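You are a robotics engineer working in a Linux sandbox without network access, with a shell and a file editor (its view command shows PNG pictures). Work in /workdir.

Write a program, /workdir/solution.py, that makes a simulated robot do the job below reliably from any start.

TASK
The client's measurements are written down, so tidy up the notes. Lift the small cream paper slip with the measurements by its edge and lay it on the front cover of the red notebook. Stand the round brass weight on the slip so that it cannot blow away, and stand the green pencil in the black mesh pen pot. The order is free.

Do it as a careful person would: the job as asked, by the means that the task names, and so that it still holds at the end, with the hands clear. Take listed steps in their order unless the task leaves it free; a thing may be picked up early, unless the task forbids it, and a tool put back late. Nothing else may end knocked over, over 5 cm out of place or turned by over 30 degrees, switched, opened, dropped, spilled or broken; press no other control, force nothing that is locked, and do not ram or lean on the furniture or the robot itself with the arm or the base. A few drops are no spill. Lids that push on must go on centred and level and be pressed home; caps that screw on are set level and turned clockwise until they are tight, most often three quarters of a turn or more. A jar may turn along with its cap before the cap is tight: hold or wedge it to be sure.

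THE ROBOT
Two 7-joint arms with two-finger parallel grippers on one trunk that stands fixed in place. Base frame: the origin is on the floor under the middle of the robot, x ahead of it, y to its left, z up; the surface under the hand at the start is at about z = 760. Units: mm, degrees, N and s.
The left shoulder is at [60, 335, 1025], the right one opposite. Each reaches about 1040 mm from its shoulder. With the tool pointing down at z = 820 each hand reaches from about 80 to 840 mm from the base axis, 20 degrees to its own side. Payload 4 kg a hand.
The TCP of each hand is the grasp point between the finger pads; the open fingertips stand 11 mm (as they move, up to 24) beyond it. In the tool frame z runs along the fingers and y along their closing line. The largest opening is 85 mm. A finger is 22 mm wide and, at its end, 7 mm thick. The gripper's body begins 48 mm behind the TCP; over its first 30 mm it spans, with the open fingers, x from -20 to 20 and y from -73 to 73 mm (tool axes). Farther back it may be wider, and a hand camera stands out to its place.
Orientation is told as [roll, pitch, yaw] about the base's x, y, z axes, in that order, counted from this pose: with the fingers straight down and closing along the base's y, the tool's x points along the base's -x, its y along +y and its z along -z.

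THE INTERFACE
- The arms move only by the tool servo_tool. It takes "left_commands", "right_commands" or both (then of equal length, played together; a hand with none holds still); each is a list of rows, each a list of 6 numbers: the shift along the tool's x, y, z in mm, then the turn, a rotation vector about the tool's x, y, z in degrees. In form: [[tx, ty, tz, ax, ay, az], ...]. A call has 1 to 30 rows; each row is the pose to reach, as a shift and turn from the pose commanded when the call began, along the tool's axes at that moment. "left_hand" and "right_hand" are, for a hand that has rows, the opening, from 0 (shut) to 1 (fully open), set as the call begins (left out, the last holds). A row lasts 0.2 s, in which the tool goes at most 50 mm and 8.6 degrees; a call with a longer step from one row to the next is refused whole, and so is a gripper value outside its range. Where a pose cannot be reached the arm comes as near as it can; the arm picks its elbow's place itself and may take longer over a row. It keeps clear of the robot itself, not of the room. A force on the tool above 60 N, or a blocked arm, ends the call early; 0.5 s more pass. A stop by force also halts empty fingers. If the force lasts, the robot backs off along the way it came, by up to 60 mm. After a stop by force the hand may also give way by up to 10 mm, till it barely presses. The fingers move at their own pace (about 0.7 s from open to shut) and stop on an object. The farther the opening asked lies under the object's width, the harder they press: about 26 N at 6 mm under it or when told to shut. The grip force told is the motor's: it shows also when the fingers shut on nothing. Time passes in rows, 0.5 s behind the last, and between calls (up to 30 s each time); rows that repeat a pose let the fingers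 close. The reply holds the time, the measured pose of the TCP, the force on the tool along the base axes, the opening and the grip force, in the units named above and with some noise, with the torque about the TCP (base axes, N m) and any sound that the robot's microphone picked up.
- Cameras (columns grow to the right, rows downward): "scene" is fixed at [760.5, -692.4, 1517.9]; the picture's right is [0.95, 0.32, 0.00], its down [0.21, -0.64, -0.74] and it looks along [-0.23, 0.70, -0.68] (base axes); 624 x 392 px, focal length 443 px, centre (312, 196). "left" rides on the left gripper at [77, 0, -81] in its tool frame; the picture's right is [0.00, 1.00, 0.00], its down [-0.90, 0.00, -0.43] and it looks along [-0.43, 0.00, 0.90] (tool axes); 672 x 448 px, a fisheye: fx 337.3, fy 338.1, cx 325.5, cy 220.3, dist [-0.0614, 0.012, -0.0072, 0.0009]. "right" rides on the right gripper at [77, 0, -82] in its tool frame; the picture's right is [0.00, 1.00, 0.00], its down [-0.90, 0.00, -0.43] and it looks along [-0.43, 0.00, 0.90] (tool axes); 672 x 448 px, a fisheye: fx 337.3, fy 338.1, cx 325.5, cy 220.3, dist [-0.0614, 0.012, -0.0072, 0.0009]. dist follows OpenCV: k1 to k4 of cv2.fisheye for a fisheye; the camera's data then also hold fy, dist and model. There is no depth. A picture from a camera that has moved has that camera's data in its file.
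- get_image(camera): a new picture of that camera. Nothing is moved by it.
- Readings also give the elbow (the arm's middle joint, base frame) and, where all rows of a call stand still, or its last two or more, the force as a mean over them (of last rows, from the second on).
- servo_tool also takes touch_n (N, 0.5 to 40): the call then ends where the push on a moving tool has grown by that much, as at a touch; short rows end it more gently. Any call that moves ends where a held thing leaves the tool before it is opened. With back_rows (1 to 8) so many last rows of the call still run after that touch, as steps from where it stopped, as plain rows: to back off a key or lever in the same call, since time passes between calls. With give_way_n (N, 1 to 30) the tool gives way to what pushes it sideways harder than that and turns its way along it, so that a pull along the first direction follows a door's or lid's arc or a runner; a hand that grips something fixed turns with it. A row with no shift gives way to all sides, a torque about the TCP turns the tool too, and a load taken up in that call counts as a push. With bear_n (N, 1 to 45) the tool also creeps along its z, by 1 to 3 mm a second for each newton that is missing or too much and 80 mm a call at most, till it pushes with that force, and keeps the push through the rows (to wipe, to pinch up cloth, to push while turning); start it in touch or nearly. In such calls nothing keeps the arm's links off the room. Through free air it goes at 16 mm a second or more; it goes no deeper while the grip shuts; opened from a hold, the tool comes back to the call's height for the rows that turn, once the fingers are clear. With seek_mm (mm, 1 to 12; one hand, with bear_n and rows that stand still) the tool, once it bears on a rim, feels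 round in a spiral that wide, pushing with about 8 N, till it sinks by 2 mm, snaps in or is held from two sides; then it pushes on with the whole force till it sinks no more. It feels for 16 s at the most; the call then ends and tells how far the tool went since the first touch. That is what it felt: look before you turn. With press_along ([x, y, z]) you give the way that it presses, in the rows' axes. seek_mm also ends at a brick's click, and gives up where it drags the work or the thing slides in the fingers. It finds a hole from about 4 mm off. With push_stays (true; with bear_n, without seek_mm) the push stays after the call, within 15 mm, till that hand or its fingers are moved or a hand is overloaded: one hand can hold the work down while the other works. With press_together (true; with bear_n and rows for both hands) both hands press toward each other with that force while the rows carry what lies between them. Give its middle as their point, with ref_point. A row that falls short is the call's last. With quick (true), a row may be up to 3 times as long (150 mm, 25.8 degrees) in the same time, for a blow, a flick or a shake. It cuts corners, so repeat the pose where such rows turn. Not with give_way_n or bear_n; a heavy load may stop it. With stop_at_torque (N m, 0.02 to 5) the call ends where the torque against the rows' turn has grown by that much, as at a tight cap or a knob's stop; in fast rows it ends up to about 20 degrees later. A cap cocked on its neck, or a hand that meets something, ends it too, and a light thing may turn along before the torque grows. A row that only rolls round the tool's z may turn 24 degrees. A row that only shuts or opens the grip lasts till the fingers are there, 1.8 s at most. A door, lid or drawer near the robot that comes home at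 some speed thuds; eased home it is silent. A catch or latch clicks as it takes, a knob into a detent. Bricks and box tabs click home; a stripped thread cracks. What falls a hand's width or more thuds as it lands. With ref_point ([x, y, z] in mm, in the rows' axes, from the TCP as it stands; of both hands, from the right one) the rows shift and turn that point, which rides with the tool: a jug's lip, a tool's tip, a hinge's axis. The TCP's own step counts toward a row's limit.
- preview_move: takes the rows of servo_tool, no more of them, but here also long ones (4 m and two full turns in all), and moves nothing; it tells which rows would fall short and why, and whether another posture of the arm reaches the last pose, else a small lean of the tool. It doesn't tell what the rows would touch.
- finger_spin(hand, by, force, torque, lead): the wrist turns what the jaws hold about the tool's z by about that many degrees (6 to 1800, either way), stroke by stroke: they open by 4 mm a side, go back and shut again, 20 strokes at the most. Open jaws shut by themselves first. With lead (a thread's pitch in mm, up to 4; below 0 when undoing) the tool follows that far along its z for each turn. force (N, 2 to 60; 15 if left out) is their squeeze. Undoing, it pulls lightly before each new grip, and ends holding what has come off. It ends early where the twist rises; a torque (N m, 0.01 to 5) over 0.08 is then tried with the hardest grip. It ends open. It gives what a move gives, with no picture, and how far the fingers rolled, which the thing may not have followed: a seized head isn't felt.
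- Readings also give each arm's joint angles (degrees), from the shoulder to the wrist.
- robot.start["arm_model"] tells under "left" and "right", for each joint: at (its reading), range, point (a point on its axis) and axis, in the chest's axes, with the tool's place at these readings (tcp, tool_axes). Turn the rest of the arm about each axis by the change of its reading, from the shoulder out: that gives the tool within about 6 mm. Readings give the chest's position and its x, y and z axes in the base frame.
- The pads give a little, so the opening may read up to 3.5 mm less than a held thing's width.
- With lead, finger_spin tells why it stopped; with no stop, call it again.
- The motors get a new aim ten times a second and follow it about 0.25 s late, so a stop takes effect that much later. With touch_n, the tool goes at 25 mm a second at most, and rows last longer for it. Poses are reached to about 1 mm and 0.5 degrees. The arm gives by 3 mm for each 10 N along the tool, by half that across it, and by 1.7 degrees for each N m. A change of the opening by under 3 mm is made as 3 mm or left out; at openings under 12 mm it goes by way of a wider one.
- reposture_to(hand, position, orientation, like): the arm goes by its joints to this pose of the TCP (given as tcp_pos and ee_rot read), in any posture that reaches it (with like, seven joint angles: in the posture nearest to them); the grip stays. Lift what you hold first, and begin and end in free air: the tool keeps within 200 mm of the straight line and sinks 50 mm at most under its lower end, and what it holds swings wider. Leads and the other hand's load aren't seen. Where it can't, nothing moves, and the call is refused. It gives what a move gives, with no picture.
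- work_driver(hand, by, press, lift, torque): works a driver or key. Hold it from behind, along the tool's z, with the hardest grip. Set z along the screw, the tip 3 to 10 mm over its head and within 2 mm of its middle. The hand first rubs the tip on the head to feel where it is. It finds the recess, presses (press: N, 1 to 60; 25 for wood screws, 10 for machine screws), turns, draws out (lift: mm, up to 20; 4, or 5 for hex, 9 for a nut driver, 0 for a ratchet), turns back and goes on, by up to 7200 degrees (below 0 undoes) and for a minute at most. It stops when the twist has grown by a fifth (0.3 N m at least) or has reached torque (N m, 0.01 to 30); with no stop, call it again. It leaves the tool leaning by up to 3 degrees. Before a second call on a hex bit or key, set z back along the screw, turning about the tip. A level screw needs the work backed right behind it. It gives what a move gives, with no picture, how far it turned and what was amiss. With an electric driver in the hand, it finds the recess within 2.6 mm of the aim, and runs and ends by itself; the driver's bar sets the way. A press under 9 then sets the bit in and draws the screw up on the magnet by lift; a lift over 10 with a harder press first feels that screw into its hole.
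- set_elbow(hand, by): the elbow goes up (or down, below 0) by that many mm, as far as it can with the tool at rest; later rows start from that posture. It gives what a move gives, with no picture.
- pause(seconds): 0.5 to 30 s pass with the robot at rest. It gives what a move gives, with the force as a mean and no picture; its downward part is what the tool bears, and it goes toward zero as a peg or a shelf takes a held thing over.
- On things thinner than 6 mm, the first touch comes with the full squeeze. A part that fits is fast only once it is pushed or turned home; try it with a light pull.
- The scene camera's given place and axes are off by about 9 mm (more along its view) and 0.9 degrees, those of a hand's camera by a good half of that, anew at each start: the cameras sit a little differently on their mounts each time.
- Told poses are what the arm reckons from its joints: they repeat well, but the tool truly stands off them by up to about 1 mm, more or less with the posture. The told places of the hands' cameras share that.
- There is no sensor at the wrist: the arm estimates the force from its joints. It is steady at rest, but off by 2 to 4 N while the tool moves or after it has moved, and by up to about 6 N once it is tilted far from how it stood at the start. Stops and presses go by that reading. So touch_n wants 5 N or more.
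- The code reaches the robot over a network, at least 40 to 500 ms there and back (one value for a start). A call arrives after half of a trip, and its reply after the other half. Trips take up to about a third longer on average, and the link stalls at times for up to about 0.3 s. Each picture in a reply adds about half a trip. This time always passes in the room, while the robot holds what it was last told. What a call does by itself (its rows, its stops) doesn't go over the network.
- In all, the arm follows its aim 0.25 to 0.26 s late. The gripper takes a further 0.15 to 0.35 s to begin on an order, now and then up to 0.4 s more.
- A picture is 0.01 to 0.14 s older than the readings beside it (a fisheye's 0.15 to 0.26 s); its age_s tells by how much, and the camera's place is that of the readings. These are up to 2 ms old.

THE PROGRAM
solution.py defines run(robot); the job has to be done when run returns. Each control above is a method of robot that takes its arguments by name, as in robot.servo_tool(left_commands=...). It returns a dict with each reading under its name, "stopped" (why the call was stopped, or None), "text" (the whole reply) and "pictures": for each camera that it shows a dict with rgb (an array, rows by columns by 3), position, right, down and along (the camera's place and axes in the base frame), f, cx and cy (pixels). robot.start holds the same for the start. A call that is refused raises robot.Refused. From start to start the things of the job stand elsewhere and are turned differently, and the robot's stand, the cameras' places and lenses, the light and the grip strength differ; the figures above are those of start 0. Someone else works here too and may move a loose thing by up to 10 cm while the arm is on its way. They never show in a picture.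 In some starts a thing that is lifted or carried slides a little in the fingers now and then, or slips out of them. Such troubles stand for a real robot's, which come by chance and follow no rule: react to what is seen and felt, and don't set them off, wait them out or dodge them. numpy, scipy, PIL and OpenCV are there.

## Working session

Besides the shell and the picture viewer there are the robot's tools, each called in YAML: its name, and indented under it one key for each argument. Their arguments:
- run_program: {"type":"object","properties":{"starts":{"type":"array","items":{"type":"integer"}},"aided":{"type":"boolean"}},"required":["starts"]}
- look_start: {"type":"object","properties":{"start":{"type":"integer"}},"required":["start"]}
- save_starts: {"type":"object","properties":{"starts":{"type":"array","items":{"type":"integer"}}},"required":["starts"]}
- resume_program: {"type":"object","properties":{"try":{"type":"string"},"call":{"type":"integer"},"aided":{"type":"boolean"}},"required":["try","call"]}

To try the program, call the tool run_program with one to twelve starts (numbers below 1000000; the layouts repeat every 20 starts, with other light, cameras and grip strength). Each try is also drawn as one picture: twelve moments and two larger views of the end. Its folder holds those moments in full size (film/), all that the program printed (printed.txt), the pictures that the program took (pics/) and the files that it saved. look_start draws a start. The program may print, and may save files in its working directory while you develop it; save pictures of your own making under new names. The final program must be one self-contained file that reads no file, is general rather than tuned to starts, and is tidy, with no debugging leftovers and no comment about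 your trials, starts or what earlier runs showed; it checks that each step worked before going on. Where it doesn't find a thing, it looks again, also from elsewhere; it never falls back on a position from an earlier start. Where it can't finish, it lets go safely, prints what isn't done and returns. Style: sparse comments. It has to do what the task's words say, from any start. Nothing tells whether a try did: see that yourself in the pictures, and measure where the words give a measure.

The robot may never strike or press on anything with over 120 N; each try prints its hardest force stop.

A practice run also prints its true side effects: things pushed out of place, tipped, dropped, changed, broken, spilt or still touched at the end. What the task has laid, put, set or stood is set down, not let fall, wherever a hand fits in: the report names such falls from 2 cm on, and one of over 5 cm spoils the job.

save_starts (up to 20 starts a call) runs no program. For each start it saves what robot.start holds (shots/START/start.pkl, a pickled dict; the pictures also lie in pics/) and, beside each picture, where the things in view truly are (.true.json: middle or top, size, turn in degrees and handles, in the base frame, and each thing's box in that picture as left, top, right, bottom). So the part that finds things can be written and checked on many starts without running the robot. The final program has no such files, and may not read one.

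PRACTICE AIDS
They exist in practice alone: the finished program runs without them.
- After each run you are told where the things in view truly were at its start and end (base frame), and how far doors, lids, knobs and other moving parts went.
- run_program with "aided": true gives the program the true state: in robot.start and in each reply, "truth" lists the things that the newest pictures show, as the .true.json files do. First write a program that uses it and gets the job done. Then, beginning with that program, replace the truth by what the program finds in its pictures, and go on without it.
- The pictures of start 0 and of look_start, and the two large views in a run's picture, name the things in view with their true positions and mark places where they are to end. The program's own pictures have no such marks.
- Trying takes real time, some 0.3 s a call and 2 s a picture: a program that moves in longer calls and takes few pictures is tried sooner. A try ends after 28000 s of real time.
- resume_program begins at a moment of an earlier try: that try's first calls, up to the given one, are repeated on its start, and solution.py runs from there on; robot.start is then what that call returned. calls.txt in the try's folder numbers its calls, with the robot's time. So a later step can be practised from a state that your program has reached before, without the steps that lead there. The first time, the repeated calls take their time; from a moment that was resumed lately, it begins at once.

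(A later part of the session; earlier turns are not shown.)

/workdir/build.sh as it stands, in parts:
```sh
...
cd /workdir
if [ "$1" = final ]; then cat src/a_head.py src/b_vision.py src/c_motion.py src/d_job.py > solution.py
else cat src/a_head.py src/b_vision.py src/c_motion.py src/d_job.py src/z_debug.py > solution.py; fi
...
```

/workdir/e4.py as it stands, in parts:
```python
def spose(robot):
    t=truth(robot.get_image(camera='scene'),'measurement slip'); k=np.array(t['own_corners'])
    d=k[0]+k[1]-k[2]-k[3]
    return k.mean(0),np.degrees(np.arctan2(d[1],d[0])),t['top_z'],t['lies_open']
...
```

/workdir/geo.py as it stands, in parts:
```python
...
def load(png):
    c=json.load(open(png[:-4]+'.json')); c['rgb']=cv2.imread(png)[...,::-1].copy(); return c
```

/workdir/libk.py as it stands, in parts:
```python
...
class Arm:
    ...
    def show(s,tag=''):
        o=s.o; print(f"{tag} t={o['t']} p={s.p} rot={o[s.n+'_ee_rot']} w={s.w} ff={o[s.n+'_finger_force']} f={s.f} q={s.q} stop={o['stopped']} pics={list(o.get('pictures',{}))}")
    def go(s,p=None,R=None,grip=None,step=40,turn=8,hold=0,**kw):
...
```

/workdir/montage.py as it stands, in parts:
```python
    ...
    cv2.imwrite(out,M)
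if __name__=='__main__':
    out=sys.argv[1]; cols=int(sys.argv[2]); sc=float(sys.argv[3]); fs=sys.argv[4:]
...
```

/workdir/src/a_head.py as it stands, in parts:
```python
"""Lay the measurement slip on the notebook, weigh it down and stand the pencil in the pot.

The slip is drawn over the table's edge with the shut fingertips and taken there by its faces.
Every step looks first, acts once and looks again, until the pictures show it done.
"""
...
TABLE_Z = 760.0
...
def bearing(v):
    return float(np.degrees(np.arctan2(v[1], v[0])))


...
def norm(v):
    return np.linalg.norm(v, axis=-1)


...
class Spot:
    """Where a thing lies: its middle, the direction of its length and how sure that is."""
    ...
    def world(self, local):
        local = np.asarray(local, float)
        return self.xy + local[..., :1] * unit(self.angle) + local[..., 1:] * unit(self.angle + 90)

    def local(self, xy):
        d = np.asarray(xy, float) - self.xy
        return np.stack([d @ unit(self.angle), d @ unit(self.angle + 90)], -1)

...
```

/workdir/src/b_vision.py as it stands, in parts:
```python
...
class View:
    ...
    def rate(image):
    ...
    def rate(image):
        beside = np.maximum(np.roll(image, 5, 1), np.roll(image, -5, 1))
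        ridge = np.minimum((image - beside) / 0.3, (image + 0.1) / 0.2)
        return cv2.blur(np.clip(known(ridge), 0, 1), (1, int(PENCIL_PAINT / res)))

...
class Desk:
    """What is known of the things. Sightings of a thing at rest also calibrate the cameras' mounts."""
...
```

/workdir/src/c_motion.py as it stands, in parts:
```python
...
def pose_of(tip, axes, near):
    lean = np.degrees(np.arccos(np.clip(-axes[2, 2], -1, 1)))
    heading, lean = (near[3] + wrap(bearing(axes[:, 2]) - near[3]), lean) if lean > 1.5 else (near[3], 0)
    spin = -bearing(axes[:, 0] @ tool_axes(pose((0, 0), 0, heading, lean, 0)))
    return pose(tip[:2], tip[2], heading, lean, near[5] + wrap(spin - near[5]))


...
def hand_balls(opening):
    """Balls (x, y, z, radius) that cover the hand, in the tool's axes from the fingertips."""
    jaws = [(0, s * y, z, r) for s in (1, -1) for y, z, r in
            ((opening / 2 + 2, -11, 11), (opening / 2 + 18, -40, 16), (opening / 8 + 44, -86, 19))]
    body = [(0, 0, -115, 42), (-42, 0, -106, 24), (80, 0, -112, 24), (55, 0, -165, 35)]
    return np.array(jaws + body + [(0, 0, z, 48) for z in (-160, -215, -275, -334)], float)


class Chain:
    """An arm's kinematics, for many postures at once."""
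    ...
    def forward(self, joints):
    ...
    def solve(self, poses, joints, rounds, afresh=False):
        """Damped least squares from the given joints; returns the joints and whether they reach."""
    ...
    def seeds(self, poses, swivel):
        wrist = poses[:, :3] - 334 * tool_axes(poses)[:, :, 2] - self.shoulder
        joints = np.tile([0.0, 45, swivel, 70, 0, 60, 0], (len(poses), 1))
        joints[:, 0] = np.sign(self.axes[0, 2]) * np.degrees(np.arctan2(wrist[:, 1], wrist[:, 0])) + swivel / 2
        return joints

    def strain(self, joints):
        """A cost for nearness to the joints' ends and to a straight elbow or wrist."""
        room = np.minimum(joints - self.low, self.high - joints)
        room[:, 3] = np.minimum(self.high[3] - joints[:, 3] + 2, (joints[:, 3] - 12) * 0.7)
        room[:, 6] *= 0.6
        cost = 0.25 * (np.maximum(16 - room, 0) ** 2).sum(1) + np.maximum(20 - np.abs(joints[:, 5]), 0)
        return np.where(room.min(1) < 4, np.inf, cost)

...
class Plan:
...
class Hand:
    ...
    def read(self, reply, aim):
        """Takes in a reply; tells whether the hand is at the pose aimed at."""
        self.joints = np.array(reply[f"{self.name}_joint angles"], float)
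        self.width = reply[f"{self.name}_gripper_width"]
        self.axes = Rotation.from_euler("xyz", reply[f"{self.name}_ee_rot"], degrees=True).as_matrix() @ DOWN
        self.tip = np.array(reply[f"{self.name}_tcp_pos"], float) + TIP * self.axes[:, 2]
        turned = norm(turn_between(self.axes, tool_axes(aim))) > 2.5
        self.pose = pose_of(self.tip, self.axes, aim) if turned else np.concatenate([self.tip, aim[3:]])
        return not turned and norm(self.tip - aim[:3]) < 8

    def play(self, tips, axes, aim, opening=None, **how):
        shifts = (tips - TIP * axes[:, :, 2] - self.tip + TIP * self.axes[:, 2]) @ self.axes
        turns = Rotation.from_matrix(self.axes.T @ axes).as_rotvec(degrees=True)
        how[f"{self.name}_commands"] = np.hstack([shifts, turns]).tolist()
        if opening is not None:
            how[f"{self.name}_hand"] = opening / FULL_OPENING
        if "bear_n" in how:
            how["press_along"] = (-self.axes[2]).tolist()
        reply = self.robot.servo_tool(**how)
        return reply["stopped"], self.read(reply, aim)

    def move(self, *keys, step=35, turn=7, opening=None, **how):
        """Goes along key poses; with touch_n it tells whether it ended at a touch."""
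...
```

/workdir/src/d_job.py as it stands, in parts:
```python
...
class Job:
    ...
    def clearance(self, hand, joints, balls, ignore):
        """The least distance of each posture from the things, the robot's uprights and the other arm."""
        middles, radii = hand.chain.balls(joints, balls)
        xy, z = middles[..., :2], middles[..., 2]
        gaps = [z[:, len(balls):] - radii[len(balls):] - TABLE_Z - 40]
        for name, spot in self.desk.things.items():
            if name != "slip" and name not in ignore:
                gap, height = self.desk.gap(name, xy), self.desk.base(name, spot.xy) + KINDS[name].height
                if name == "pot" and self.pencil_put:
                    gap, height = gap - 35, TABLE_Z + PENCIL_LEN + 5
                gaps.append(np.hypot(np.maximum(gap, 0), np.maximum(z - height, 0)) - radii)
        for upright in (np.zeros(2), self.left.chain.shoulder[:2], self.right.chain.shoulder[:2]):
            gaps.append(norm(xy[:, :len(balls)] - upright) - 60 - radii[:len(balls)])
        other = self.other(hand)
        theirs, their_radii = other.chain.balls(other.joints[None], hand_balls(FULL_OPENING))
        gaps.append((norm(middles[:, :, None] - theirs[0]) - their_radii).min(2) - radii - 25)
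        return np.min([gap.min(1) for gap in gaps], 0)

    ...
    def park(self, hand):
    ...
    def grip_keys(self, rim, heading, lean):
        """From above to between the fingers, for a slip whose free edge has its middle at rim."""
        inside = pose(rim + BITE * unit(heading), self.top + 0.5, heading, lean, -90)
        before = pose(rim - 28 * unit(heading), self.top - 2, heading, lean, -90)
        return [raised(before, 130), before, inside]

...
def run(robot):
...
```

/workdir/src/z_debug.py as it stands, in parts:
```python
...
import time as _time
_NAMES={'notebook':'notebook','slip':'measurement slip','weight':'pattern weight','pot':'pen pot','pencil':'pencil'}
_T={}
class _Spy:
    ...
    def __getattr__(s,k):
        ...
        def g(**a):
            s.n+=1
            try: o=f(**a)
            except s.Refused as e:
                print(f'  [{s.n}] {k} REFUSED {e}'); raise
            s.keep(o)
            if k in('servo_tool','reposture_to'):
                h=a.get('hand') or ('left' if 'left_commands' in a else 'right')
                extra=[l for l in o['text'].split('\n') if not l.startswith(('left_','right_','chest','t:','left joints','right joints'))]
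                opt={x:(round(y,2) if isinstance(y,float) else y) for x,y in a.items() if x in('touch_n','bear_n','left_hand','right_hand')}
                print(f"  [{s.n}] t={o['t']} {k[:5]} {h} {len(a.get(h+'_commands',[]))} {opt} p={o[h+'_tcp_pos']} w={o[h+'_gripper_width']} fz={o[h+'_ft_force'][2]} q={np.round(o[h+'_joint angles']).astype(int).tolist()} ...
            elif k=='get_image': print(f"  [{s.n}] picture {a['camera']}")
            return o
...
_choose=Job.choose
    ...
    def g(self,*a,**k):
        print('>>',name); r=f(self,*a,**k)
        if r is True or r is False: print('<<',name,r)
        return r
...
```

```bash
cd /workdir && cat > dry.py <<'EOF'
"""Offline dry run of the planner: vision is replaced by the expected state."""
import sys, pickle, json, time, importlib.util, traceback
import numpy as np
from scipy.spatial.transform import Rotation as R
src=''.join(open(f'src/{f}.py').read() for f in ('a_head','b_vision','c_motion','d_job'))
open('tmp/drysol.py','w').write(src) if __name__=='__main__' and '-n' not in sys.argv else None
sys.path.insert(0,'tmp'); import drysol as S
VERB='-v' in sys.argv
def truth(n):
    T={}
    for c in('scene','left','right'):
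        for t in json.load(open(f'shots/{n}/pics/000_{c}.true.json'))['things']: T[t['name']]=t
    W={}
    s=T['measurement slip']; c=np.array(s['own_corners'])[:,:2]
    W['slip']=S.Spot(np.array(s['centre'][:2]),S.bearing(c[3]-c[0]),1)
    W['notebook']=S.Spot(np.array(T['notebook']['centre'][:2]),T['notebook']['yaw']+90,1)
    W['weight']=S.Spot(np.array(T['pattern weight']['centre'][:2]),0,1)
    W['pot']=S.Spot(np.array(T['pen pot']['centre'][:2]),0,1)
    W['pencil']=S.Spot(np.array(T['pencil']['centre'][:2]),-90,1)
    return W
class Fake:
    class Refused(Exception): pass
    def __init__(s,n):
        s.start=pickle.load(open(f'shots/{n}/start.pkl','rb')); s.t=0; s.calls=0; s.pics=0
        s.ch={h:S.Chain(s.start,h) for h in('left','right')}
        s.q={h:np.array(s.start[h+'_joint angles'],float) for h in s.ch}
        s.w={h:85.2 for h in s.ch}; s.grab=0; s.short=0
    def pose(s,h):
        t,a,_,_=s.ch[h].forward(s.q[h][None]); return t[0]-S.TIP*a[0][:,2],a[0]
    def reply(s,stopped=None):
        o={'stopped':stopped,'t':s.t}; s.calls+=1
        for h in s.ch:
            p,a=s.pose(h); o[h+'_tcp_pos']=p; o[h+'_ee_rot']=R.from_matrix(a@S.DOWN).as_euler('xyz',degrees=True)
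            o[h+'_joint angles']=s.q[h]; o[h+'_gripper_width']=s.w[h]; o[h+'_ft_force']=[0,0,0]; o[h+'_finger_force']=0
        return o
    def goto(s,h,p,a,q=None,it=12):
        ps=S.pose_of(p+S.TIP*a[:,2],a,np.zeros(6))
        lean=np.degrees(np.arccos(np.clip(-a[2,2],-1,1)))
        e=R.from_matrix(a@S.DOWN).as_euler('ZYZ',degrees=True); ps[3:]=[e[0],-e[1],e[2]]
        q,ok=s.ch[h].solve(ps[None],(s.q[h] if q is None else q)[None].copy(),it)
        q[0,6]=np.clip(q[0,6],-175,175); s.q[h]=q[0]; s.short+=not ok[0]
    def servo_tool(s,**k):
        h='left' if 'left_commands' in k else 'right'
        rows=np.array(k[h+'_commands']); assert 1<=len(rows)<=30
        d=np.diff(np.vstack([np.zeros(6),rows]),axis=0)
        rr=R.from_rotvec(np.vstack([np.zeros(3),rows[:,3:]]),degrees=True)
        ang=np.degrees((rr[:-1].inv()*rr[1:]).magnitude())
        if S.norm(d[:,:3]).max()>50 or ang.max()>8.6: raise s.Refused(f'step {S.norm(d[:,:3]).max():.0f} {ang.max():.1f}')
        p,a=s.pose(h)
        if h+'_hand' in k:
            assert 0<=k[h+'_hand']<=1
            s.w[h]=max(k[h+'_hand']*85,s.grab); s.grab=0
        stopped=None
        if k.get('touch_n')==5 and s.touch is not None: rows=rows*s.touch; stopped='touch'
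        for r in rows: s.goto(h,p+a@r[:3],a@R.from_rotvec(r[3:],degrees=True).as_matrix())
        s.t+=0.2*len(rows)+0.8
        if VERB: print(f'   servo {h} {len(rows)}',s.pose(h)[0].round(),s.q[h].round())
        return s.reply(stopped)
    touch=None
    def reposture_to(s,hand,position,orientation,like):
        s.goto(hand,np.array(position),R.from_euler('xyz',orientation,degrees=True).as_matrix()@S.DOWN,np.array(like)); s.t+=5
        if VERB: print('   repos',hand,s.pose(hand)[0].round(),s.q[hand].round())
        return s.reply()
    def pause(s,seconds): s.t+=seconds; return s.reply()
    def get_image(s,camera): s.pics+=1; return {'pictures':s.start['pictures']}
def dry(n,change=None):
    W=truth(n); f=Fake(n); edge=W['slip'].xy[1]+116
    if change: change(W)
    S.Desk.view=lambda self,c,p,o: c
    def notice(self,view,sought=(),close=None,tolerance=0):
        seen=[k for k in W if W[k] is not None and (k in sought or k in self.things)]
        for k in seen: self.things[k]=S.Spot(W[k].xy.copy(),W[k].angle,1)
        return seen
    S.Desk.notice=notice
    if not hasattr(S,'_exp'): S._exp=S.Desk.expect; S._take=S.Hand.take; S._td=S.Hand.touch_down; S._choose=S.Job.choose
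    def expect(self,name,spot): S._exp(self,name,spot); W[name]=spot
    S.Desk.expect=expect
    def take(self,name,*a): f.grab={'slip':1.6,'weight':20,'pencil':7}[name]; S._take(self,name,*a)
    S.Hand.take=take
    S.Hand.touch_down=lambda self,e,beyond=8,**k: self.move(e,step=3)
    S.find_table_edge=lambda v,xy: S.Spot(np.array([xy[0],edge]),0,1)
    S.find_held_pencil=lambda *a: None
    S.pencil_stands_in=lambda *a: True
    log=[]
    def ch(self,hand,plans,**k):
        t=time.process_time(); p=S._choose(self,hand,plans,**k); who=sys._getframe(1).f_code.co_name
        if who=='begin': who=sys._getframe(2).f_code.co_name
        if VERB: print(f' choose {who} {hand.name} n={len(plans)} {time.process_time()-t:.1f}s',p and (round(p.cost,1),np.round(p.keys[0]).tolist(),np.round(p.keys[-1]).tolist()))
        if who not in('look','park') or p is None or p.cost>30: log.append(f"{who}{'' if hand.name=='left' else '/R'}:{p and round(p.cost)}")
        return p
    S.Job.choose=ch
    t=time.process_time()
    try: S.run(f)
    except Exception: traceback.print_exc()
    print(f'== {n} t={f.t:.0f} calls={f.calls} pics={f.pics} short={f.short} cpu={time.process_time()-t:.0f}',' '.join(log),flush=True)
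if __name__=='__main__':
    import warnings; warnings.simplefilter('ignore')
    for a in sys.argv[1:]:
        if a[0]!='-': dry(int(a))
EOF
OMP_NUM_THREADS=1 timeout 500 python3 dry.py -v 0 2>&1 | head -150
```

```text
 choose park left n=2 0.0s (np.float64(21.2), [430.0, 390.0, 1110.0, -35.0, 20.0, 0.0], [430.0, 390.0, 1110.0, -35.0, 20.0, 0.0])
   repos left [ 423.  395. 1133.] [ -55.   -1.  -29.   95.  -18.   76. -117.]
 choose look right n=9 0.0s (np.float64(2.6), [489.0, -122.0, 945.0, 29.0, 0.0, -30.0], [489.0, -122.0, 945.0, 29.0, 0.0, -30.0])
   servo right 8 [ 490. -121.  970.] [ -1.  33. -43.  85.  23.  71. 133.]
 choose look right n=9 0.0s (np.float64(12.4), [411.0, -127.0, 945.0, 29.0, 0.0, -200.0], [411.0, -127.0, 945.0, 29.0, 0.0, -200.0])
   repos right [ 411. -127.  970.] [ 27.  18.  -3. 100.   1.  62. -22.]
 choose park right n=2 0.0s (np.float64(7.6), [430.0, -390.0, 1110.0, 35.0, 20.0, 0.0], [430.0, -390.0, 1110.0, 35.0, 20.0, 0.0])
   repos right [ 423. -395. 1133.] [ -55.   -1.  -29.   95.  -18.   76. -117.]
 choose look left n=9 0.0s (np.float64(17.3), [280.0, 163.0, 1004.0, -41.0, 24.0, 30.0], [280.0, 163.0, 1004.0, -41.0, 24.0, 30.0])
   repos left [ 272.  170. 1027.] [ -46.  -35.  -36.  131.  -42.   69. -144.]
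 choose look left n=9 0.0s (np.float64(7.0), [293.0, 98.0, 1014.0, -41.0, 0.0, 230.0], [293.0, 98.0, 1014.0, -41.0, 0.0, 230.0])
   repos left [ 293.   98. 1039.] [ 17.   6. -30. 103.   3.  72. -57.]
 choose look left n=96 0.1s (np.float64(10.6), [677.0, 135.0, 962.0, -16.0, 12.0, 225.0], [677.0, 135.0, 962.0, -16.0, 12.0, 225.0])
   repos left [672. 136. 985.] [ 17.  40.  -1.  61.   1.  67. -47.]
 choose park left n=2 0.0s (np.float64(5.6), [430.0, 390.0, 1110.0, -35.0, 20.0, 0.0], [430.0, 390.0, 1110.0, -35.0, 20.0, 0.0])
   repos left [ 423.  395. 1133.] [ -25.   -1.   -1.   95.  -18.   76. -118.]
 choose look right n=96 0.1s (np.float64(12.5), [642.0, -27.0, 918.0, 25.0, 12.0, 135.0], [642.0, -27.0, 918.0, 25.0, 12.0, 135.0])
   repos right [637. -29. 942.] [ 11.  48. -37.  63.  31.  66. -66.]
 choose carry_weight right n=300 0.4s (np.float64(7.8), [713.0, -27.0, 863.0, -5.0, 10.0, 180.0], [702.0, -60.0, 868.0, -5.0, 10.0, 180.0])
 choose carry_weight right n=300 0.4s (np.float64(7.8), [713.0, -27.0, 863.0, -5.0, 10.0, 180.0], [702.0, -60.0, 868.0, -5.0, 10.0, 180.0])
   servo right 4 [709. -27. 886.] [ 17.  62. -35.  40.  38.  77. -45.]
   servo right 4 [709. -27. 829.] [ 17.  65. -34.  45.  39.  70. -48.]
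   servo right 6 [709. -27. 801.] [ 17.  67. -34.  46.  40.  67. -49.]
   servo right 1 [709. -27. 801.] [ 17.  67. -34.  46.  40.  67. -49.]
   servo right 5 [709. -27. 839.] [ 17.  65. -34.  44.  39.  71. -47.]
   servo right 2 [698. -60. 839.] [ 12.  61. -35.  53.  39.  66. -48.]
   servo right 3 [698. -60. 817.] [ 12.  62. -34.  55.  40.  64. -49.]
   servo right 6 [698. -60. 801.] [ 12.  64. -34.  55.  40.  62. -50.]
   servo right 1 [698. -60. 801.] [ 12.  64. -34.  55.  40.  62. -50.]
   servo right 7 [698. -60. 891.] [ 13.  58. -36.  49.  38.  73. -46.]
 choose park right n=2 0.0s (np.float64(5.7), [430.0, -390.0, 1110.0, 35.0, 20.0, 0.0], [430.0, -390.0, 1110.0, 35.0, 20.0, 0.0])
   repos right [ 423. -395. 1133.] [ -55.   -1.  -29.   95.  -18.   76. -117.]
 choose look left n=96 0.1s (np.float64(10.8), [698.0, 118.0, 967.0, -16.0, 12.0, 270.0], [698.0, 118.0, 967.0, -16.0, 12.0, 270.0])
   repos left [693. 119. 991.] [ 19.  44.   2.  53.  -1.  71. -92.]
 choose park left n=2 0.0s (np.float64(3.6), [430.0, 390.0, 1110.0, -35.0, 20.0, 0.0], [430.0, 390.0, 1110.0, -35.0, 20.0, 0.0])
   repos left [ 423.  395. 1133.] [ -25.   -1.   -1.   95.  -18.   76. -118.]
 choose look right n=96 0.1s (np.float64(7.0), [661.0, -44.0, 928.0, 23.0, 0.0, 135.0], [661.0, -44.0, 928.0, 23.0, 0.0, 135.0])
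   repos right [661. -44. 952.] [ 19.  59. -27.  32.  23.  92. -55.]
   servo right 1 [661. -44. 952.] [ 19.  59. -27.  32.  23.  92. -55.]
 choose carry_weight right n=300 0.2s (np.float64(11.1), [700.0, -60.0, 861.0, 173.0, 0.0, 0.0], [700.0, -60.0, 866.0, 173.0, 0.0, 0.0])
 choose carry_weight right n=300 0.2s (np.float64(11.1), [700.0, -60.0, 861.0, 173.0, 0.0, 0.0], [700.0, -60.0, 866.0, 173.0, 0.0, 0.0])
   servo right 4 [700. -60. 885.] [ 17.  67. -28.  26.  26.  90. -36.]
   servo right 4 [700. -60. 828.] [ 16.  69. -28.  33.  26.  82. -38.]
   servo right 6 [700. -60. 800.] [ 16.  70. -28.  35.  26.  78. -39.]
   servo right 1 [700. -60. 800.] [ 16.  70. -28.  35.  26.  78. -39.]
   servo right 5 [700. -60. 838.] [ 16.  68. -28.  32.  26.  83. -38.]
   servo right 1 [700. -60. 838.] [ 16.  68. -28.  32.  26.  83. -38.]
   servo right 3 [700. -60. 816.] [ 16.  69. -28.  34.  26.  80. -38.]
   servo right 6 [700. -60. 800.] [ 16.  70. -28.  35.  26.  78. -39.]
   servo right 1 [700. -60. 800.] [ 16.  70. -28.  35.  26.  78. -39.]
   servo right 6 [700. -60. 890.] [ 18.  67. -28.  26.  26.  90. -36.]
 choose park right n=2 0.0s (np.float64(6.5), [430.0, -390.0, 1110.0, 35.0, 20.0, 0.0], [430.0, -390.0, 1110.0, 35.0, 20.0, 0.0])
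   repos right [ 423. -395. 1133.] [ -55.   -1.  -29.   95.  -18.   76. -117.]
 choose look left n=96 0.1s (np.float64(10.8), [698.0, 118.0, 967.0, -16.0, 12.0, 270.0], [698.0, 118.0, 967.0, -16.0, 12.0, 270.0])
   repos left [693. 119. 991.] [ 19.  44.   2.  53.  -1.  71. -92.]
 choose park left n=2 0.0s (np.float64(3.6), [430.0, 390.0, 1110.0, -35.0, 20.0, 0.0], [430.0, 390.0, 1110.0, -35.0, 20.0, 0.0])
   repos left [ 423.  395. 1133.] [ -25.   -1.   -1.   95.  -18.   76. -118.]
 choose look right n=96 0.1s (np.float64(7.0), [661.0, -44.0, 928.0, 23.0, 0.0, 135.0], [661.0, -44.0, 928.0, 23.0, 0.0, 135.0])
   repos right [661. -44. 952.] [ 19.  59. -27.  32.  23.  92. -55.]
   servo right 1 [661. -44. 952.] [ 19.  59. -27.  32.  23.  92. -55.]
 choose carry_weight right n=300 0.2s (np.float64(11.1), [700.0, -60.0, 861.0, 173.0, 0.0, 0.0], [700.0, -60.0, 866.0, 173.0, 0.0, 0.0])
 choose carry_weight right n=300 0.2s (np.float64(11.1), [700.0, -60.0, 861.0, 173.0, 0.0, 0.0], [700.0, -60.0, 866.0, 173.0, 0.0, 0.0])
   servo right 4 [700. -60. 885.] [ 17.  67. -28.  26.  26.  90. -36.]
   servo right 4 [700. -60. 828.] [ 16.  69. -28.  33.  26.  82. -38.]
   servo right 6 [700. -60. 800.] [ 16.  70. -28.  35.  26.  78. -39.]
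   servo right 1 [700. -60. 800.] [ 16.  70. -28.  35.  26.  78. -39.]
   servo right 5 [700. -60. 838.] [ 16.  68. -28.  32.  26.  83. -38.]
   servo right 1 [700. -60. 838.] [ 16.  68. -28.  32.  26.  83. -38.]
   servo right 3 [700. -60. 816.] [ 16.  69. -28.  34.  26.  80. -38.]
   servo right 6 [700. -60. 800.] [ 16.  70. -28.  35.  26.  78. -39.]
   servo right 1 [700. -60. 800.] [ 16.  70. -28.  35.  26.  78. -39.]
   servo right 6 [700. -60. 890.] [ 18.  67. -28.  26.  26.  90. -36.]
 choose park right n=2 0.0s (np.float64(6.5), [430.0, -390.0, 1110.0, 35.0, 20.0, 0.0], [430.0, -390.0, 1110.0, 35.0, 20.0, 0.0])
   repos right [ 423. -395. 1133.] [ -55.   -1.  -29.   95.  -18.   76. -117.]
 choose look left n=96 0.1s (np.float64(10.8), [698.0, 118.0, 967.0, -16.0, 12.0, 270.0], [698.0, 118.0, 967.0, -16.0, 12.0, 270.0])
   repos left [693. 119. 991.] [ 19.  44.   2.  53.  -1.  71. -92.]
 choose park left n=2 0.0s (np.float64(3.6), [430.0, 390.0, 1110.0, -35.0, 20.0, 0.0], [430.0, 390.0, 1110.0, -35.0, 20.0, 0.0])
   repos left [ 423.  395. 1133.] [ -25.   -1.   -1.   95.  -18.   76. -118.]
 choose look right n=96 0.1s (np.float64(7.0), [661.0, -44.0, 928.0, 23.0, 0.0, 135.0], [661.0, -44.0, 928.0, 23.0, 0.0, 135.0])
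   repos right [661. -44. 952.] [ 19.  59. -27.  32.  23.  92. -55.]
   servo right 1 [661. -44. 952.] [ 19.  59. -27.  32.  23.  92. -55.]
 choose carry_weight right n=300 0.2s (np.float64(11.1), [700.0, -60.0, 861.0, 173.0, 0.0, 0.0], [700.0, -60.0, 866.0, 173.0, 0.0, 0.0])
 choose carry_weight right n=300 0.2s (np.float64(11.1), [700.0, -60.0, 861.0, 173.0, 0.0, 0.0], [700.0, -60.0, 866.0, 173.0, 0.0, 0.0])
   servo right 4 [700. -60. 885.] [ 17.  67. -28.  26.  26.  90. -36.]
   servo right 4 [700. -60. 828.] [ 16.  69. -28.  33.  26.  82. -38.]
   servo right 6 [700. -60. 800.] [ 16.  70. -28.  35.  26.  78. -39.]
   servo right 1 [700. -60. 800.] [ 16.  70. -28.  35.  26.  78. -39.]
   servo right 5 [700. -60. 838.] [ 16.  68. -28.  32.  26.  83. -38.]
   servo right 1 [700. -60. 838.] [ 16.  68. -28.  32.  26.  83. -38.]
   servo right 3 [700. -60. 816.] [ 16.  69. -28.  34.  26.  80. -38.]
   servo right 6 [700. -60. 800.] [ 16.  70. -28.  35.  26.  78. -39.]
   servo right 1 [700. -60. 800.] [ 16.  70. -28.  35.  26.  78. -39.]
   servo right 6 [700. -60. 890.] [ 18.  67. -28.  26.  26.  90. -36.]
 choose park right n=2 0.0s (np.float64(6.5), [430.0, -390.0, 1110.0, 35.0, 20.0, 0.0], [430.0, -390.0, 1110.0, 35.0, 20.0, 0.0])
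   repos right [ 423. -395. 1133.] [ -55.   -1.  -29.   95.  -18.   76. -117.]
 choose look left n=96 0.1s (np.float64(10.8), [698.0, 118.0, 967.0, -16.0, 12.0, 270.0], [698.0, 118.0, 967.0, -16.0, 12.0, 270.0])
   repos left [693. 119. 991.] [ 19.  44.   2.  53.  -1.  71. -92.]
 choose park left n=2 0.0s (np.float64(3.6), [430.0, 390.0, 1110.0, -35.0, 20.0, 0.0], [430.0, 390.0, 1110.0, -35.0, 20.0, 0.0])
   repos left [ 423.  395. 1133.] [ -25.   -1.   -1.   95.  -18.   76. -118.]
 choose look right n=96 0.1s (np.float64(7.0), [661.0, -44.0, 928.0, 23.0, 0.0, 135.0], [661.0, -44.0, 928.0, 23.0, 0.0, 135.0])
   repos right [661. -44. 952.] [ 19.  59. -27.  32.  23.  92. -55.]
   servo right 1 [661. -44. 952.] [ 19.  59. -27.  32.  23.  92. -55.]
 choose carry_weight right n=300 0.2s (np.float64(11.1), [700.0, -60.0, 861.0, 173.0, 0.0, 0.0], [700.0, -60.0, 866.0, 173.0, 0.0, 0.0])
 choose carry_weight right n=300 0.2s (np.float64(11.1), [700.0, -60.0, 861.0, 173.0, 0.0, 0.0], [700.0, -60.0, 866.0, 173.0, 0.0, 0.0])
   servo right 4 [700. -60. 885.] [ 17.  67. -28.  26.  26.  90. -36.]
   servo right 4 [700. -60. 828.] [ 16.  69. -28.  33.  26.  82. -38.]
   servo right 6 [700. -60. 800.] [ 16.  70. -28.  35.  26.  78. -39.]
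   servo right 1 [700. -60. 800.] [ 16.  70. -28.  35.  26.  78. -39.]
   servo right 5 [700. -60. 838.] [ 16.  68. -28.  32.  26.  83. -38.]
   servo right 1 [700. -60. 838.] [ 16.  68. -28.  32.  26.  83. -38.]
   servo right 3 [700. -60. 816.] [ 16.  69. -28.  34.  26.  80. -38.]
   servo right 6 [700. -60. 800.] [ 16.  70. -28.  35.  26.  78. -39.]
   servo right 1 [700. -60. 800.] [ 16.  70. -28.  35.  26.  78. -39.]
   servo right 6 [700. -60. 890.] [ 18.  67. -28.  26.  26.  90. -36.]
 choose park right n=2 0.0s (np.float64(6.5), [430.0, -390.0, 1110.0, 35.0, 20.0, 0.0], [430.0, -390.0, 1110.0, 35.0, 20.0, 0.0])
   repos right [ 423. -395. 1133.] [ -55.   -1.  -29.   95.  -18.   76. -117.]
 choose look left n=96 0.1s (np.float64(10.8), [698.0, 118.0, 967.0, -16.0, 12.0, 270.0], [698.0, 118.0, 967.0, -16.0, 12.0, 270.0])
   repos left [693. 119. 991.] [ 19.  44.   2.  53.  -1.  71. -92.]
 choose park left n=2 0.0s (np.float64(3.6), [430.0, 390.0, 1110.0, -35.0, 20.0, 0.0], [430.0, 390.0, 1110.0, -35.0, 20.0, 0.0])
   repos left [ 423.  395. 1133.] [ -25.   -1.   -1.   95.  -18.   76. -118.]
 choose look right n=96 0.1s (np.float64(7.0), [661.0, -44.0, 928.0, 23.0, 0.0, 135.0], [661.0, -44.0, 928.0, 23.0, 0.0, 135.0])
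   repos right [661. -44. 952.] [ 19.  59. -27.  32.  23.  92. -55.]
   servo right 1 [661. -44. 952.] [ 19.  59. -27.  32.  23.  92. -55.]
 choose carry_weight right n=300 0.2s (np.float64(11.1), [700.0, -60.0, 861.0, 173.0, 0.0, 0.0], [700.0, -60.0, 866.0, 173.0, 0.0, 0.0])
 choose carry_weight right n=300 0.2s (np.float64(11.1), [700.0, -60.0, 861.0, 173.0, 0.0, 0.0], [700.0, -60.0, 866.0, 173.0, 0.0, 0.0])
   servo right 4 [700. -60. 885.] [ 17.  67. -28.  26.  26.  90. -36.]
   servo right 4 [700. -60. 828.] [ 16.  69. -28.  33.  26.  82. -38.]
   servo right 6 [700. -60. 800.] [ 16.  70. -28.  35.  26.  78. -39.]
   servo right 1 [700. -60. 800.] [ 16.  70. -28.  35.  26.  78. -39.]
   servo right 5 [700. -60. 838.] [ 16.  68. -28.  32.  26.  83. -38.]
   servo right 1 [700. -60. 838.] [ 16.  68. -28.  32.  26.  83. -38.]
   servo right 3 [700. -60. 816.] [ 16.  69. -28.  34.  26.  80. -38.]
   servo right 6 [700. -60. 800.] [ 16.  70. -28.  35.  26.  78. -39.]
   servo right 1 [700. -60. 800.] [ 16.  70. -28.  35.  26.  78. -39.]
   servo right 6 [700. -60. 890.] [ 18.  67. -28.  26.  26.  90. -36.]
 choose park right n=2 0.0s (np.float64(6.5), [430.0, -390.0, 1110.0, 35.0, 20.0, 0.0], [430.0, -390.0, 1110.0, 35.0, 20.0, 0.0])
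   repos right [ 423. -395. 1133.] [ -55.   -1.  -29.   95.  -18.   76. -117.]
 choose look left n=96 0.1s (np.float64(10.8), [698.0, 118.0, 967.0, -16.0, 12.0, 270.0], [698.0, 118.0, 967.0, -16.0, 12.0, 270.0])
   repos left [693. 119. 991.] [ 19.  44.   2.  53.  -1.  71. -92.]
 choose park left n=2 0.0s (np.float64(3.6), [430.0, 390.0, 1110.0, -35.0, 20.0, 0.0], [430.0, 390.0, 1110.0, -35.0, 20.0, 0.0])
   repos left [ 423.  395. 1133.] [ -25.   -1.   -1.   95.  -18.   76. -118.]
 choose look right n=96 0.1s (np.float64(7.0), [661.0, -44.0, 928.0, 23.0, 0.0, 135.0], [661.0, -44.0, 928.0, 23.0, 0.0, 135.0])
   repos right [661. -44. 952.] [ 19.  59. -27.  32.  23.  92. -55.]
   servo right 1 [661. -44. 952.] [ 19.  59. -27.  32.  23.  92. -55.]
 choose carry_weight right n=300 0.2s (np.float64(11.1), [700.0, -60.0, 861.0, 173.0, 0.0, 0.0], [700.0, -60.0, 866.0, 173.0, 0.0, 0.0])
 choose carry_weight right n=300 0.2s (np.float64(11.1), [700.0, -60.0, 861.0, 173.0, 0.0, 0.0], [700.0, -60.0, 866.0, 173.0, 0.0, 0.0])
   servo right 4 [700. -60. 885.] [ 17.  67. -28.  26.  26.  90. -36.]
   servo right 4 [700. -60. 828.] [ 16.  69. -28.  33.  26.  82. -38.]
   servo right 6 [700. -60. 800.] [ 16.  70. -28.  35.  26.  78. -39.]
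   servo right 1 [700. -60. 800.] [ 16.  70. -28.  35.  26.  78. -39.]
```

```bash
cd /workdir && cat > tmp/dbg1.py <<'EOF'
import sys; sys.path.insert(0,'.'); sys.argv=['x']
import dry, numpy as np
S=dry.S
import warnings; warnings.simplefilter('ignore')
f=dry.Fake(0); job=S.Job(f); W=dry.truth(0); job.desk.things=dict(W)
job.edge=S.Spot(np.array([750,256.]),0)
job.park(job.right)
for slant in (0,10,20,30,40):
  goals=[]
  for along in np.arange(-300,201,25):
    rim,inward=job.edge.world([along,S.OVERHANG]),-90+slant
    keys=job.grip_keys(rim,inward,84)
    goals.append(S.Plan(0,keys))
  job.rate(job.left,goals,opening=36)
  print(slant,[round(g.cost) if g.cost<1e9 else None for g in goals])
k=np.array(job.grip_keys(np.array([750,301.]),-75,84))
ch=job.left.chain
for sw in(-5,-35,-70,30):
  q,ok=ch.solve(k,ch.seeds(k,sw),35,afresh=True); print(q.round(),ok,ch.strain(q),job.clearance(job.left,q,S.hand_balls(36),()))
EOF
python3 tmp/dbg1.py; grep -h "left_joint\|q=" runs/007*/printed.txt | head -30
```

```text
0 [None, None, None, None, None, None, None, None, None, None, None, None, None, None, None, None, None, None, None, None, None]
10 [None, None, None, None, None, None, None, None, None, None, None, None, None, None, None, None, None, None, None, None, None]
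20 [None, None, None, None, None, None, None, None, None, None, None, None, None, None, None, None, None, None, None, None, None]
30 [None, None, None, None, None, None, None, None, None, None, None, None, None, None, None, None, None, None, None, None, None]
40 [None, None, None, None, None, None, None, None, None, None, None, None, None, None, None, None, None, None, None, None, None]
[[-33.  81. -15.  43. -64.  91.  33.]
 [-32.  98. -16.  27. -61.  93.  34.]
 [-28.  96. -17.  33. -63.  88.  37.]] [ True  True  True] [0.         8.24930235 0.48829094] [101.20647759 -27.78104379 -22.24850062]
[[-40.  86. -42.  42. -39.  83.  26.]
 [-36. 102. -42.  26. -35.  88.  30.]
 [-33. 100. -43.  32. -37.  81.  32.]] [ True  True  True] [0.         9.48822396 0.82850252] [ 94.94745064 -31.88418786 -27.36610724]
[[-45.  94. -71.  42.  -9.  77.  15.]
 [-38. 106. -70.  26.  -6.  85.  23.]
 [-37. 106. -71.  32.  -7.  77.  23.]] [ True  True  True] [ 0.         10.3332504   1.09775168] [ 83.53838427 -38.61244723 -35.80088072]
[[-23.  80.  16.  44. -92. 104.  36.]
 [-25.  97.  14.  27. -92. 101.  36.]
 [-20.  95.  14.  34. -94.  98.  39.]] [ True  True  True] [2.54770813 6.67340502 0.1631678 ] [101.77751155 -27.00543993 -21.37721464]
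touch t=6.2 p=[724.8 139.6 784.5] rot=[0.1, 0.1, 0.0] w=0.0 ff=20.7 f=[-2.1  0.9  0.9] q=[  9.9  70.  -22.7  37.3  22.   75.5 156.2] stop=stopped in row 9 (left hand): the force on the tool changed by as much as was asked; the commanded pose now lies on the row's line, as far along as the tool got pics=[]
twist 0 0 6 0 t=10.0 p=[636.5 120.6 784.5] rot=[0.1, -0.2, 0.0] w=0.0 ff=21.3 f=[0.8 1.5 5.5] q=[  9.4  58.1 -23.   66.2  22.8  59.8 146. ] stop=None pics=[]
touch t=15.3 p=[660.1 121.  784.5] rot=[0.1, 0.1, 0.0] w=0.0 ff=21.0 f=[-2.2  1.3  1.1] q=[  9.5  61.1 -23.4  59.   22.8  64.1 148.3] stop=stopped in row 9 (left hand): the force on the tool changed by as much as was asked; the commanded pose now lies on the row's line, as far along as the tool got pics=[]
twist 0 0 6 40 t=19.1 p=[660.8 121.1 784.5] rot=[-0.5, 0.0, 40.0] w=0.0 ff=21.0 f=[-1.3  2.4  6.9] q=[ 12.6  59.6 -15.1  59.9  14.6  61.8 112.8] stop=None pics=[]
touch t=24.4 p=[659.3 120.9 784.5] rot=[0.2, -0.1, 39.9] w=0.0 ff=20.8 f=[-1.3  0.8  1.5] q=[ 12.9  59.8 -15.1  59.4  14.9  62.7 112.5] stop=stopped in row 8 (left hand): the force on the tool changed by as much as was asked; the commanded pose now lies on the row's line, as far along as the tool got pics=[]
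twist 40 0 10 -40 t=28.1 p=[660.6 118.6 784.5] rot=[0.0, -0.4, 0.2] w=0.0 ff=21.5 f=[-0.7 -0.4  9.6] q=[  9.3  61.2 -24.2  59.3  23.8  63.5 147.2] stop=None pics=[]
touch t=33.5 p=[653.2 120.2 786.5] rot=[0.0, -15.1, -0.1] w=0.0 ff=21.3 f=[-2.   0.5  1.4] q=[  9.1  52.6 -23.9  81.8  39.6  40.  129.2] stop=stopped in row 8 (left hand): the force on the tool changed by as much as was asked; the commanded pose now lies on the row's line, as far along as the tool got pics=[]
twist 0 15 6 40 t=37.2 p=[655.1 117.2 786.4] rot=[-0.5, -15.3, 40.0] w=0.0 ff=21.0 f=[-1.7  1.3  6.1] q=[ 20.4  54.8 -11.7  72.3  30.8  50.8  94.3] stop=None pics=[]
touch t=42.4 p=[654.8 116.  786.4] rot=[0.3, -14.9, 40.2] w=0.0 ff=21.0 f=[-1.5  0.5  1.4] q=[ 20.5  55.4 -12.   70.8  30.4  52.7  94.6] stop=stopped in row 8 (left hand): the force on the tool changed by as much as was asked; the commanded pose now lies on the row's line, as far along as the tool got pics=[]
twist 40 15 10 -40 t=46.1 p=[654.6 117.1 786.2] rot=[0.0, -15.2, 0.2] w=0.0 ff=21.4 f=[-1.7 -2.9  9.2] q=[  9.2  53.  -24.3  81.3  40.2  40.5 128.4] stop=None pics=[]
touch t=53.5 p=[652.1 121.6 784.7] rot=[-15.2, 0.1, 89.8] w=0.0 ff=21.0 f=[-2.2  0.5  0.9] q=[19.5 49.9 -4.4 83.  15.9 34.  56.1] stop=stopped in row 8 (left hand): the force on the tool changed by as much as was asked; the commanded pose now lies on the row's line, as far along as the tool got pics=[]
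twist 90 15 6 40 t=57.2 p=[654.5 118.2 784.6] rot=[-15.6, 0.4, 129.9] w=0.0 ff=21.3 f=[-1.7  2.5  6.4] q=[31.9 54.1 11.  73.3  7.1 46.5 19.5] stop=None pics=[]
touch t=62.1 p=[652.2 118.4 784.8] rot=[-14.6, -0.1, 129.7] w=0.0 ff=21.3 f=[-1.3  1.1  2.4] q=[31.2 54.2 10.2 72.8  6.9 47.6 20.2] stop=stopped in row 7 (left hand): the force on the tool changed by as much as was asked; the commanded pose now lies on the row's line, as far along as the tool got pics=[]
twist 130 15 10 -40 t=65.8 p=[653.4 121.  784.5] rot=[-15.2, 0.0, 89.9] w=0.0 ff=21.3 f=[-0.7 -1.8  9.7] q=[19.3 50.1 -4.9 82.6 16.8 34.4 55.3] stop=None pics=[]
touch t=73.3 p=[658.4 123.3 784.3] rot=[0.0, 0.3, -0.1] w=0.0 ff=20.6 f=[-1.4  1.2  1.5] q=[  5.5  63.  -33.4  59.2  32.2  66.2 143.5] stop=stopped in row 9 (left hand): the force on the tool changed by as much as was asked; the commanded pose now lies on the row's line, as far along as the tool got pics=[]
twist 0 0 6 60 t=79.7 p=[659.6 124.  784.6] rot=[-0.5, 0.3, 59.8] w=0.0 ff=20.5 f=[-2.1  0.8  7.4] q=[  9.9  60.1 -20.8  60.5  20.   62.1  90.1] stop=None pics=[]
touch t=84.9 p=[659.2 123.9 784.6] rot=[0.2, 0.0, 60.3] w=0.0 ff=20.0 f=[-1.6  0.9  1.3] q=[ 10.3  60.4 -20.5  59.7  20.   63.2  89.6] stop=stopped in row 8 (left hand): the force on the tool changed by as much as was asked; the commanded pose now lies on the row's line, as far along as the tool got pics=[]
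twist 60 0 6 -60 t=91.2 p=[689.5 152.4 784.5] rot=[0.3, -0.1, 0.0] w=0.0 ff=20.7 f=[-3.  -0.5  5.6] q=[  4.   65.4 -32.7  52.9  32.1  69.1 148.4] stop=None pics=[]
```

```bash
cd /workdir && python3 - <<'EOF'
p='src/d_job.py'; s=open(p).read()
s=s.replace("""        gaps = [z[:, len(balls):] - radii[len(balls):] - TABLE_Z - 40]
""","""        beside = np.maximum(self.edge.local(xy)[..., 1], 0) if self.edge else 0
        gaps = [(np.hypot(beside, np.maximum(z - TABLE_Z, 0)) - radii - 30)[:, len(balls):]]
""")
open(p,'w').write(s)
EOF
export OMP_NUM_THREADS=1; timeout 500 python3 dry.py 0 1 2 3 4 5 6 7 8 9 2>&1 | cut -c1-400 | head -80
```

```text
done
== 0 t=178 calls=71 pics=18 short=0 cpu=4 draw:25 lay_slip:10 carry_slip:10 carry_slip:7 carry_weight/R:8 carry_weight/R:8 carry_pencil/R:45
done
== 1 t=198 calls=74 pics=19 short=0 cpu=4 draw:20 lay_slip:5 carry_slip:5 carry_slip:1 carry_weight/R:8 carry_weight/R:8 carry_pencil/R:49 look:None park:None
done
== 2 t=185 calls=72 pics=18 short=0 cpu=3 draw:19 lay_slip:5 carry_slip:5 carry_slip:26 carry_weight/R:1 carry_weight/R:1 carry_pencil/R:47
done
== 3 t=198 calls=74 pics=19 short=0 cpu=3 draw:28 lay_slip:11 carry_slip:11 carry_slip:3 carry_weight/R:1 carry_weight/R:1 carry_pencil/R:49 look:None park:None park:42
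done
== 4 t=184 calls=71 pics=18 short=0 cpu=4 draw:20 lay_slip:5 carry_slip:5 carry_slip:1 carry_weight/R:11 carry_weight/R:11 carry_pencil/R:37
trying again: the right hand didn't get there: out of reach
done
== 5 t=180 calls=70 pics=18 short=1 cpu=3 draw:27 lay_slip:10 carry_slip:10 carry_slip:2 carry_weight:1 carry_weight:1 carry_pencil/R:45 look:48
done
== 6 t=205 calls=80 pics=19 short=0 cpu=4 draw:27 lay_slip:10 carry_slip:10 carry_slip:27 draw:2 carry_weight:15 carry_weight:15 carry_pencil/R:47
done
== 7 t=182 calls=71 pics=18 short=0 cpu=3 draw:19 lay_slip:5 carry_slip:5 carry_slip:21 carry_weight:1 carry_weight:1 carry_pencil/R:57 look:47
left out: the left hand has no way to its resting place
done
== 8 t=191 calls=73 pics=19 short=0 cpu=3 draw:19 lay_slip:5 carry_slip:5 carry_slip:1 carry_weight:1 carry_weight:1 carry_pencil/R:51 look:None park:None park:None
done
== 9 t=198 calls=79 pics=19 short=0 cpu=3 draw:20 lay_slip:5 carry_slip:5 carry_slip:25 draw:2 carry_weight/R:1 carry_weight/R:1 carry_pencil/R:46 look:76
```

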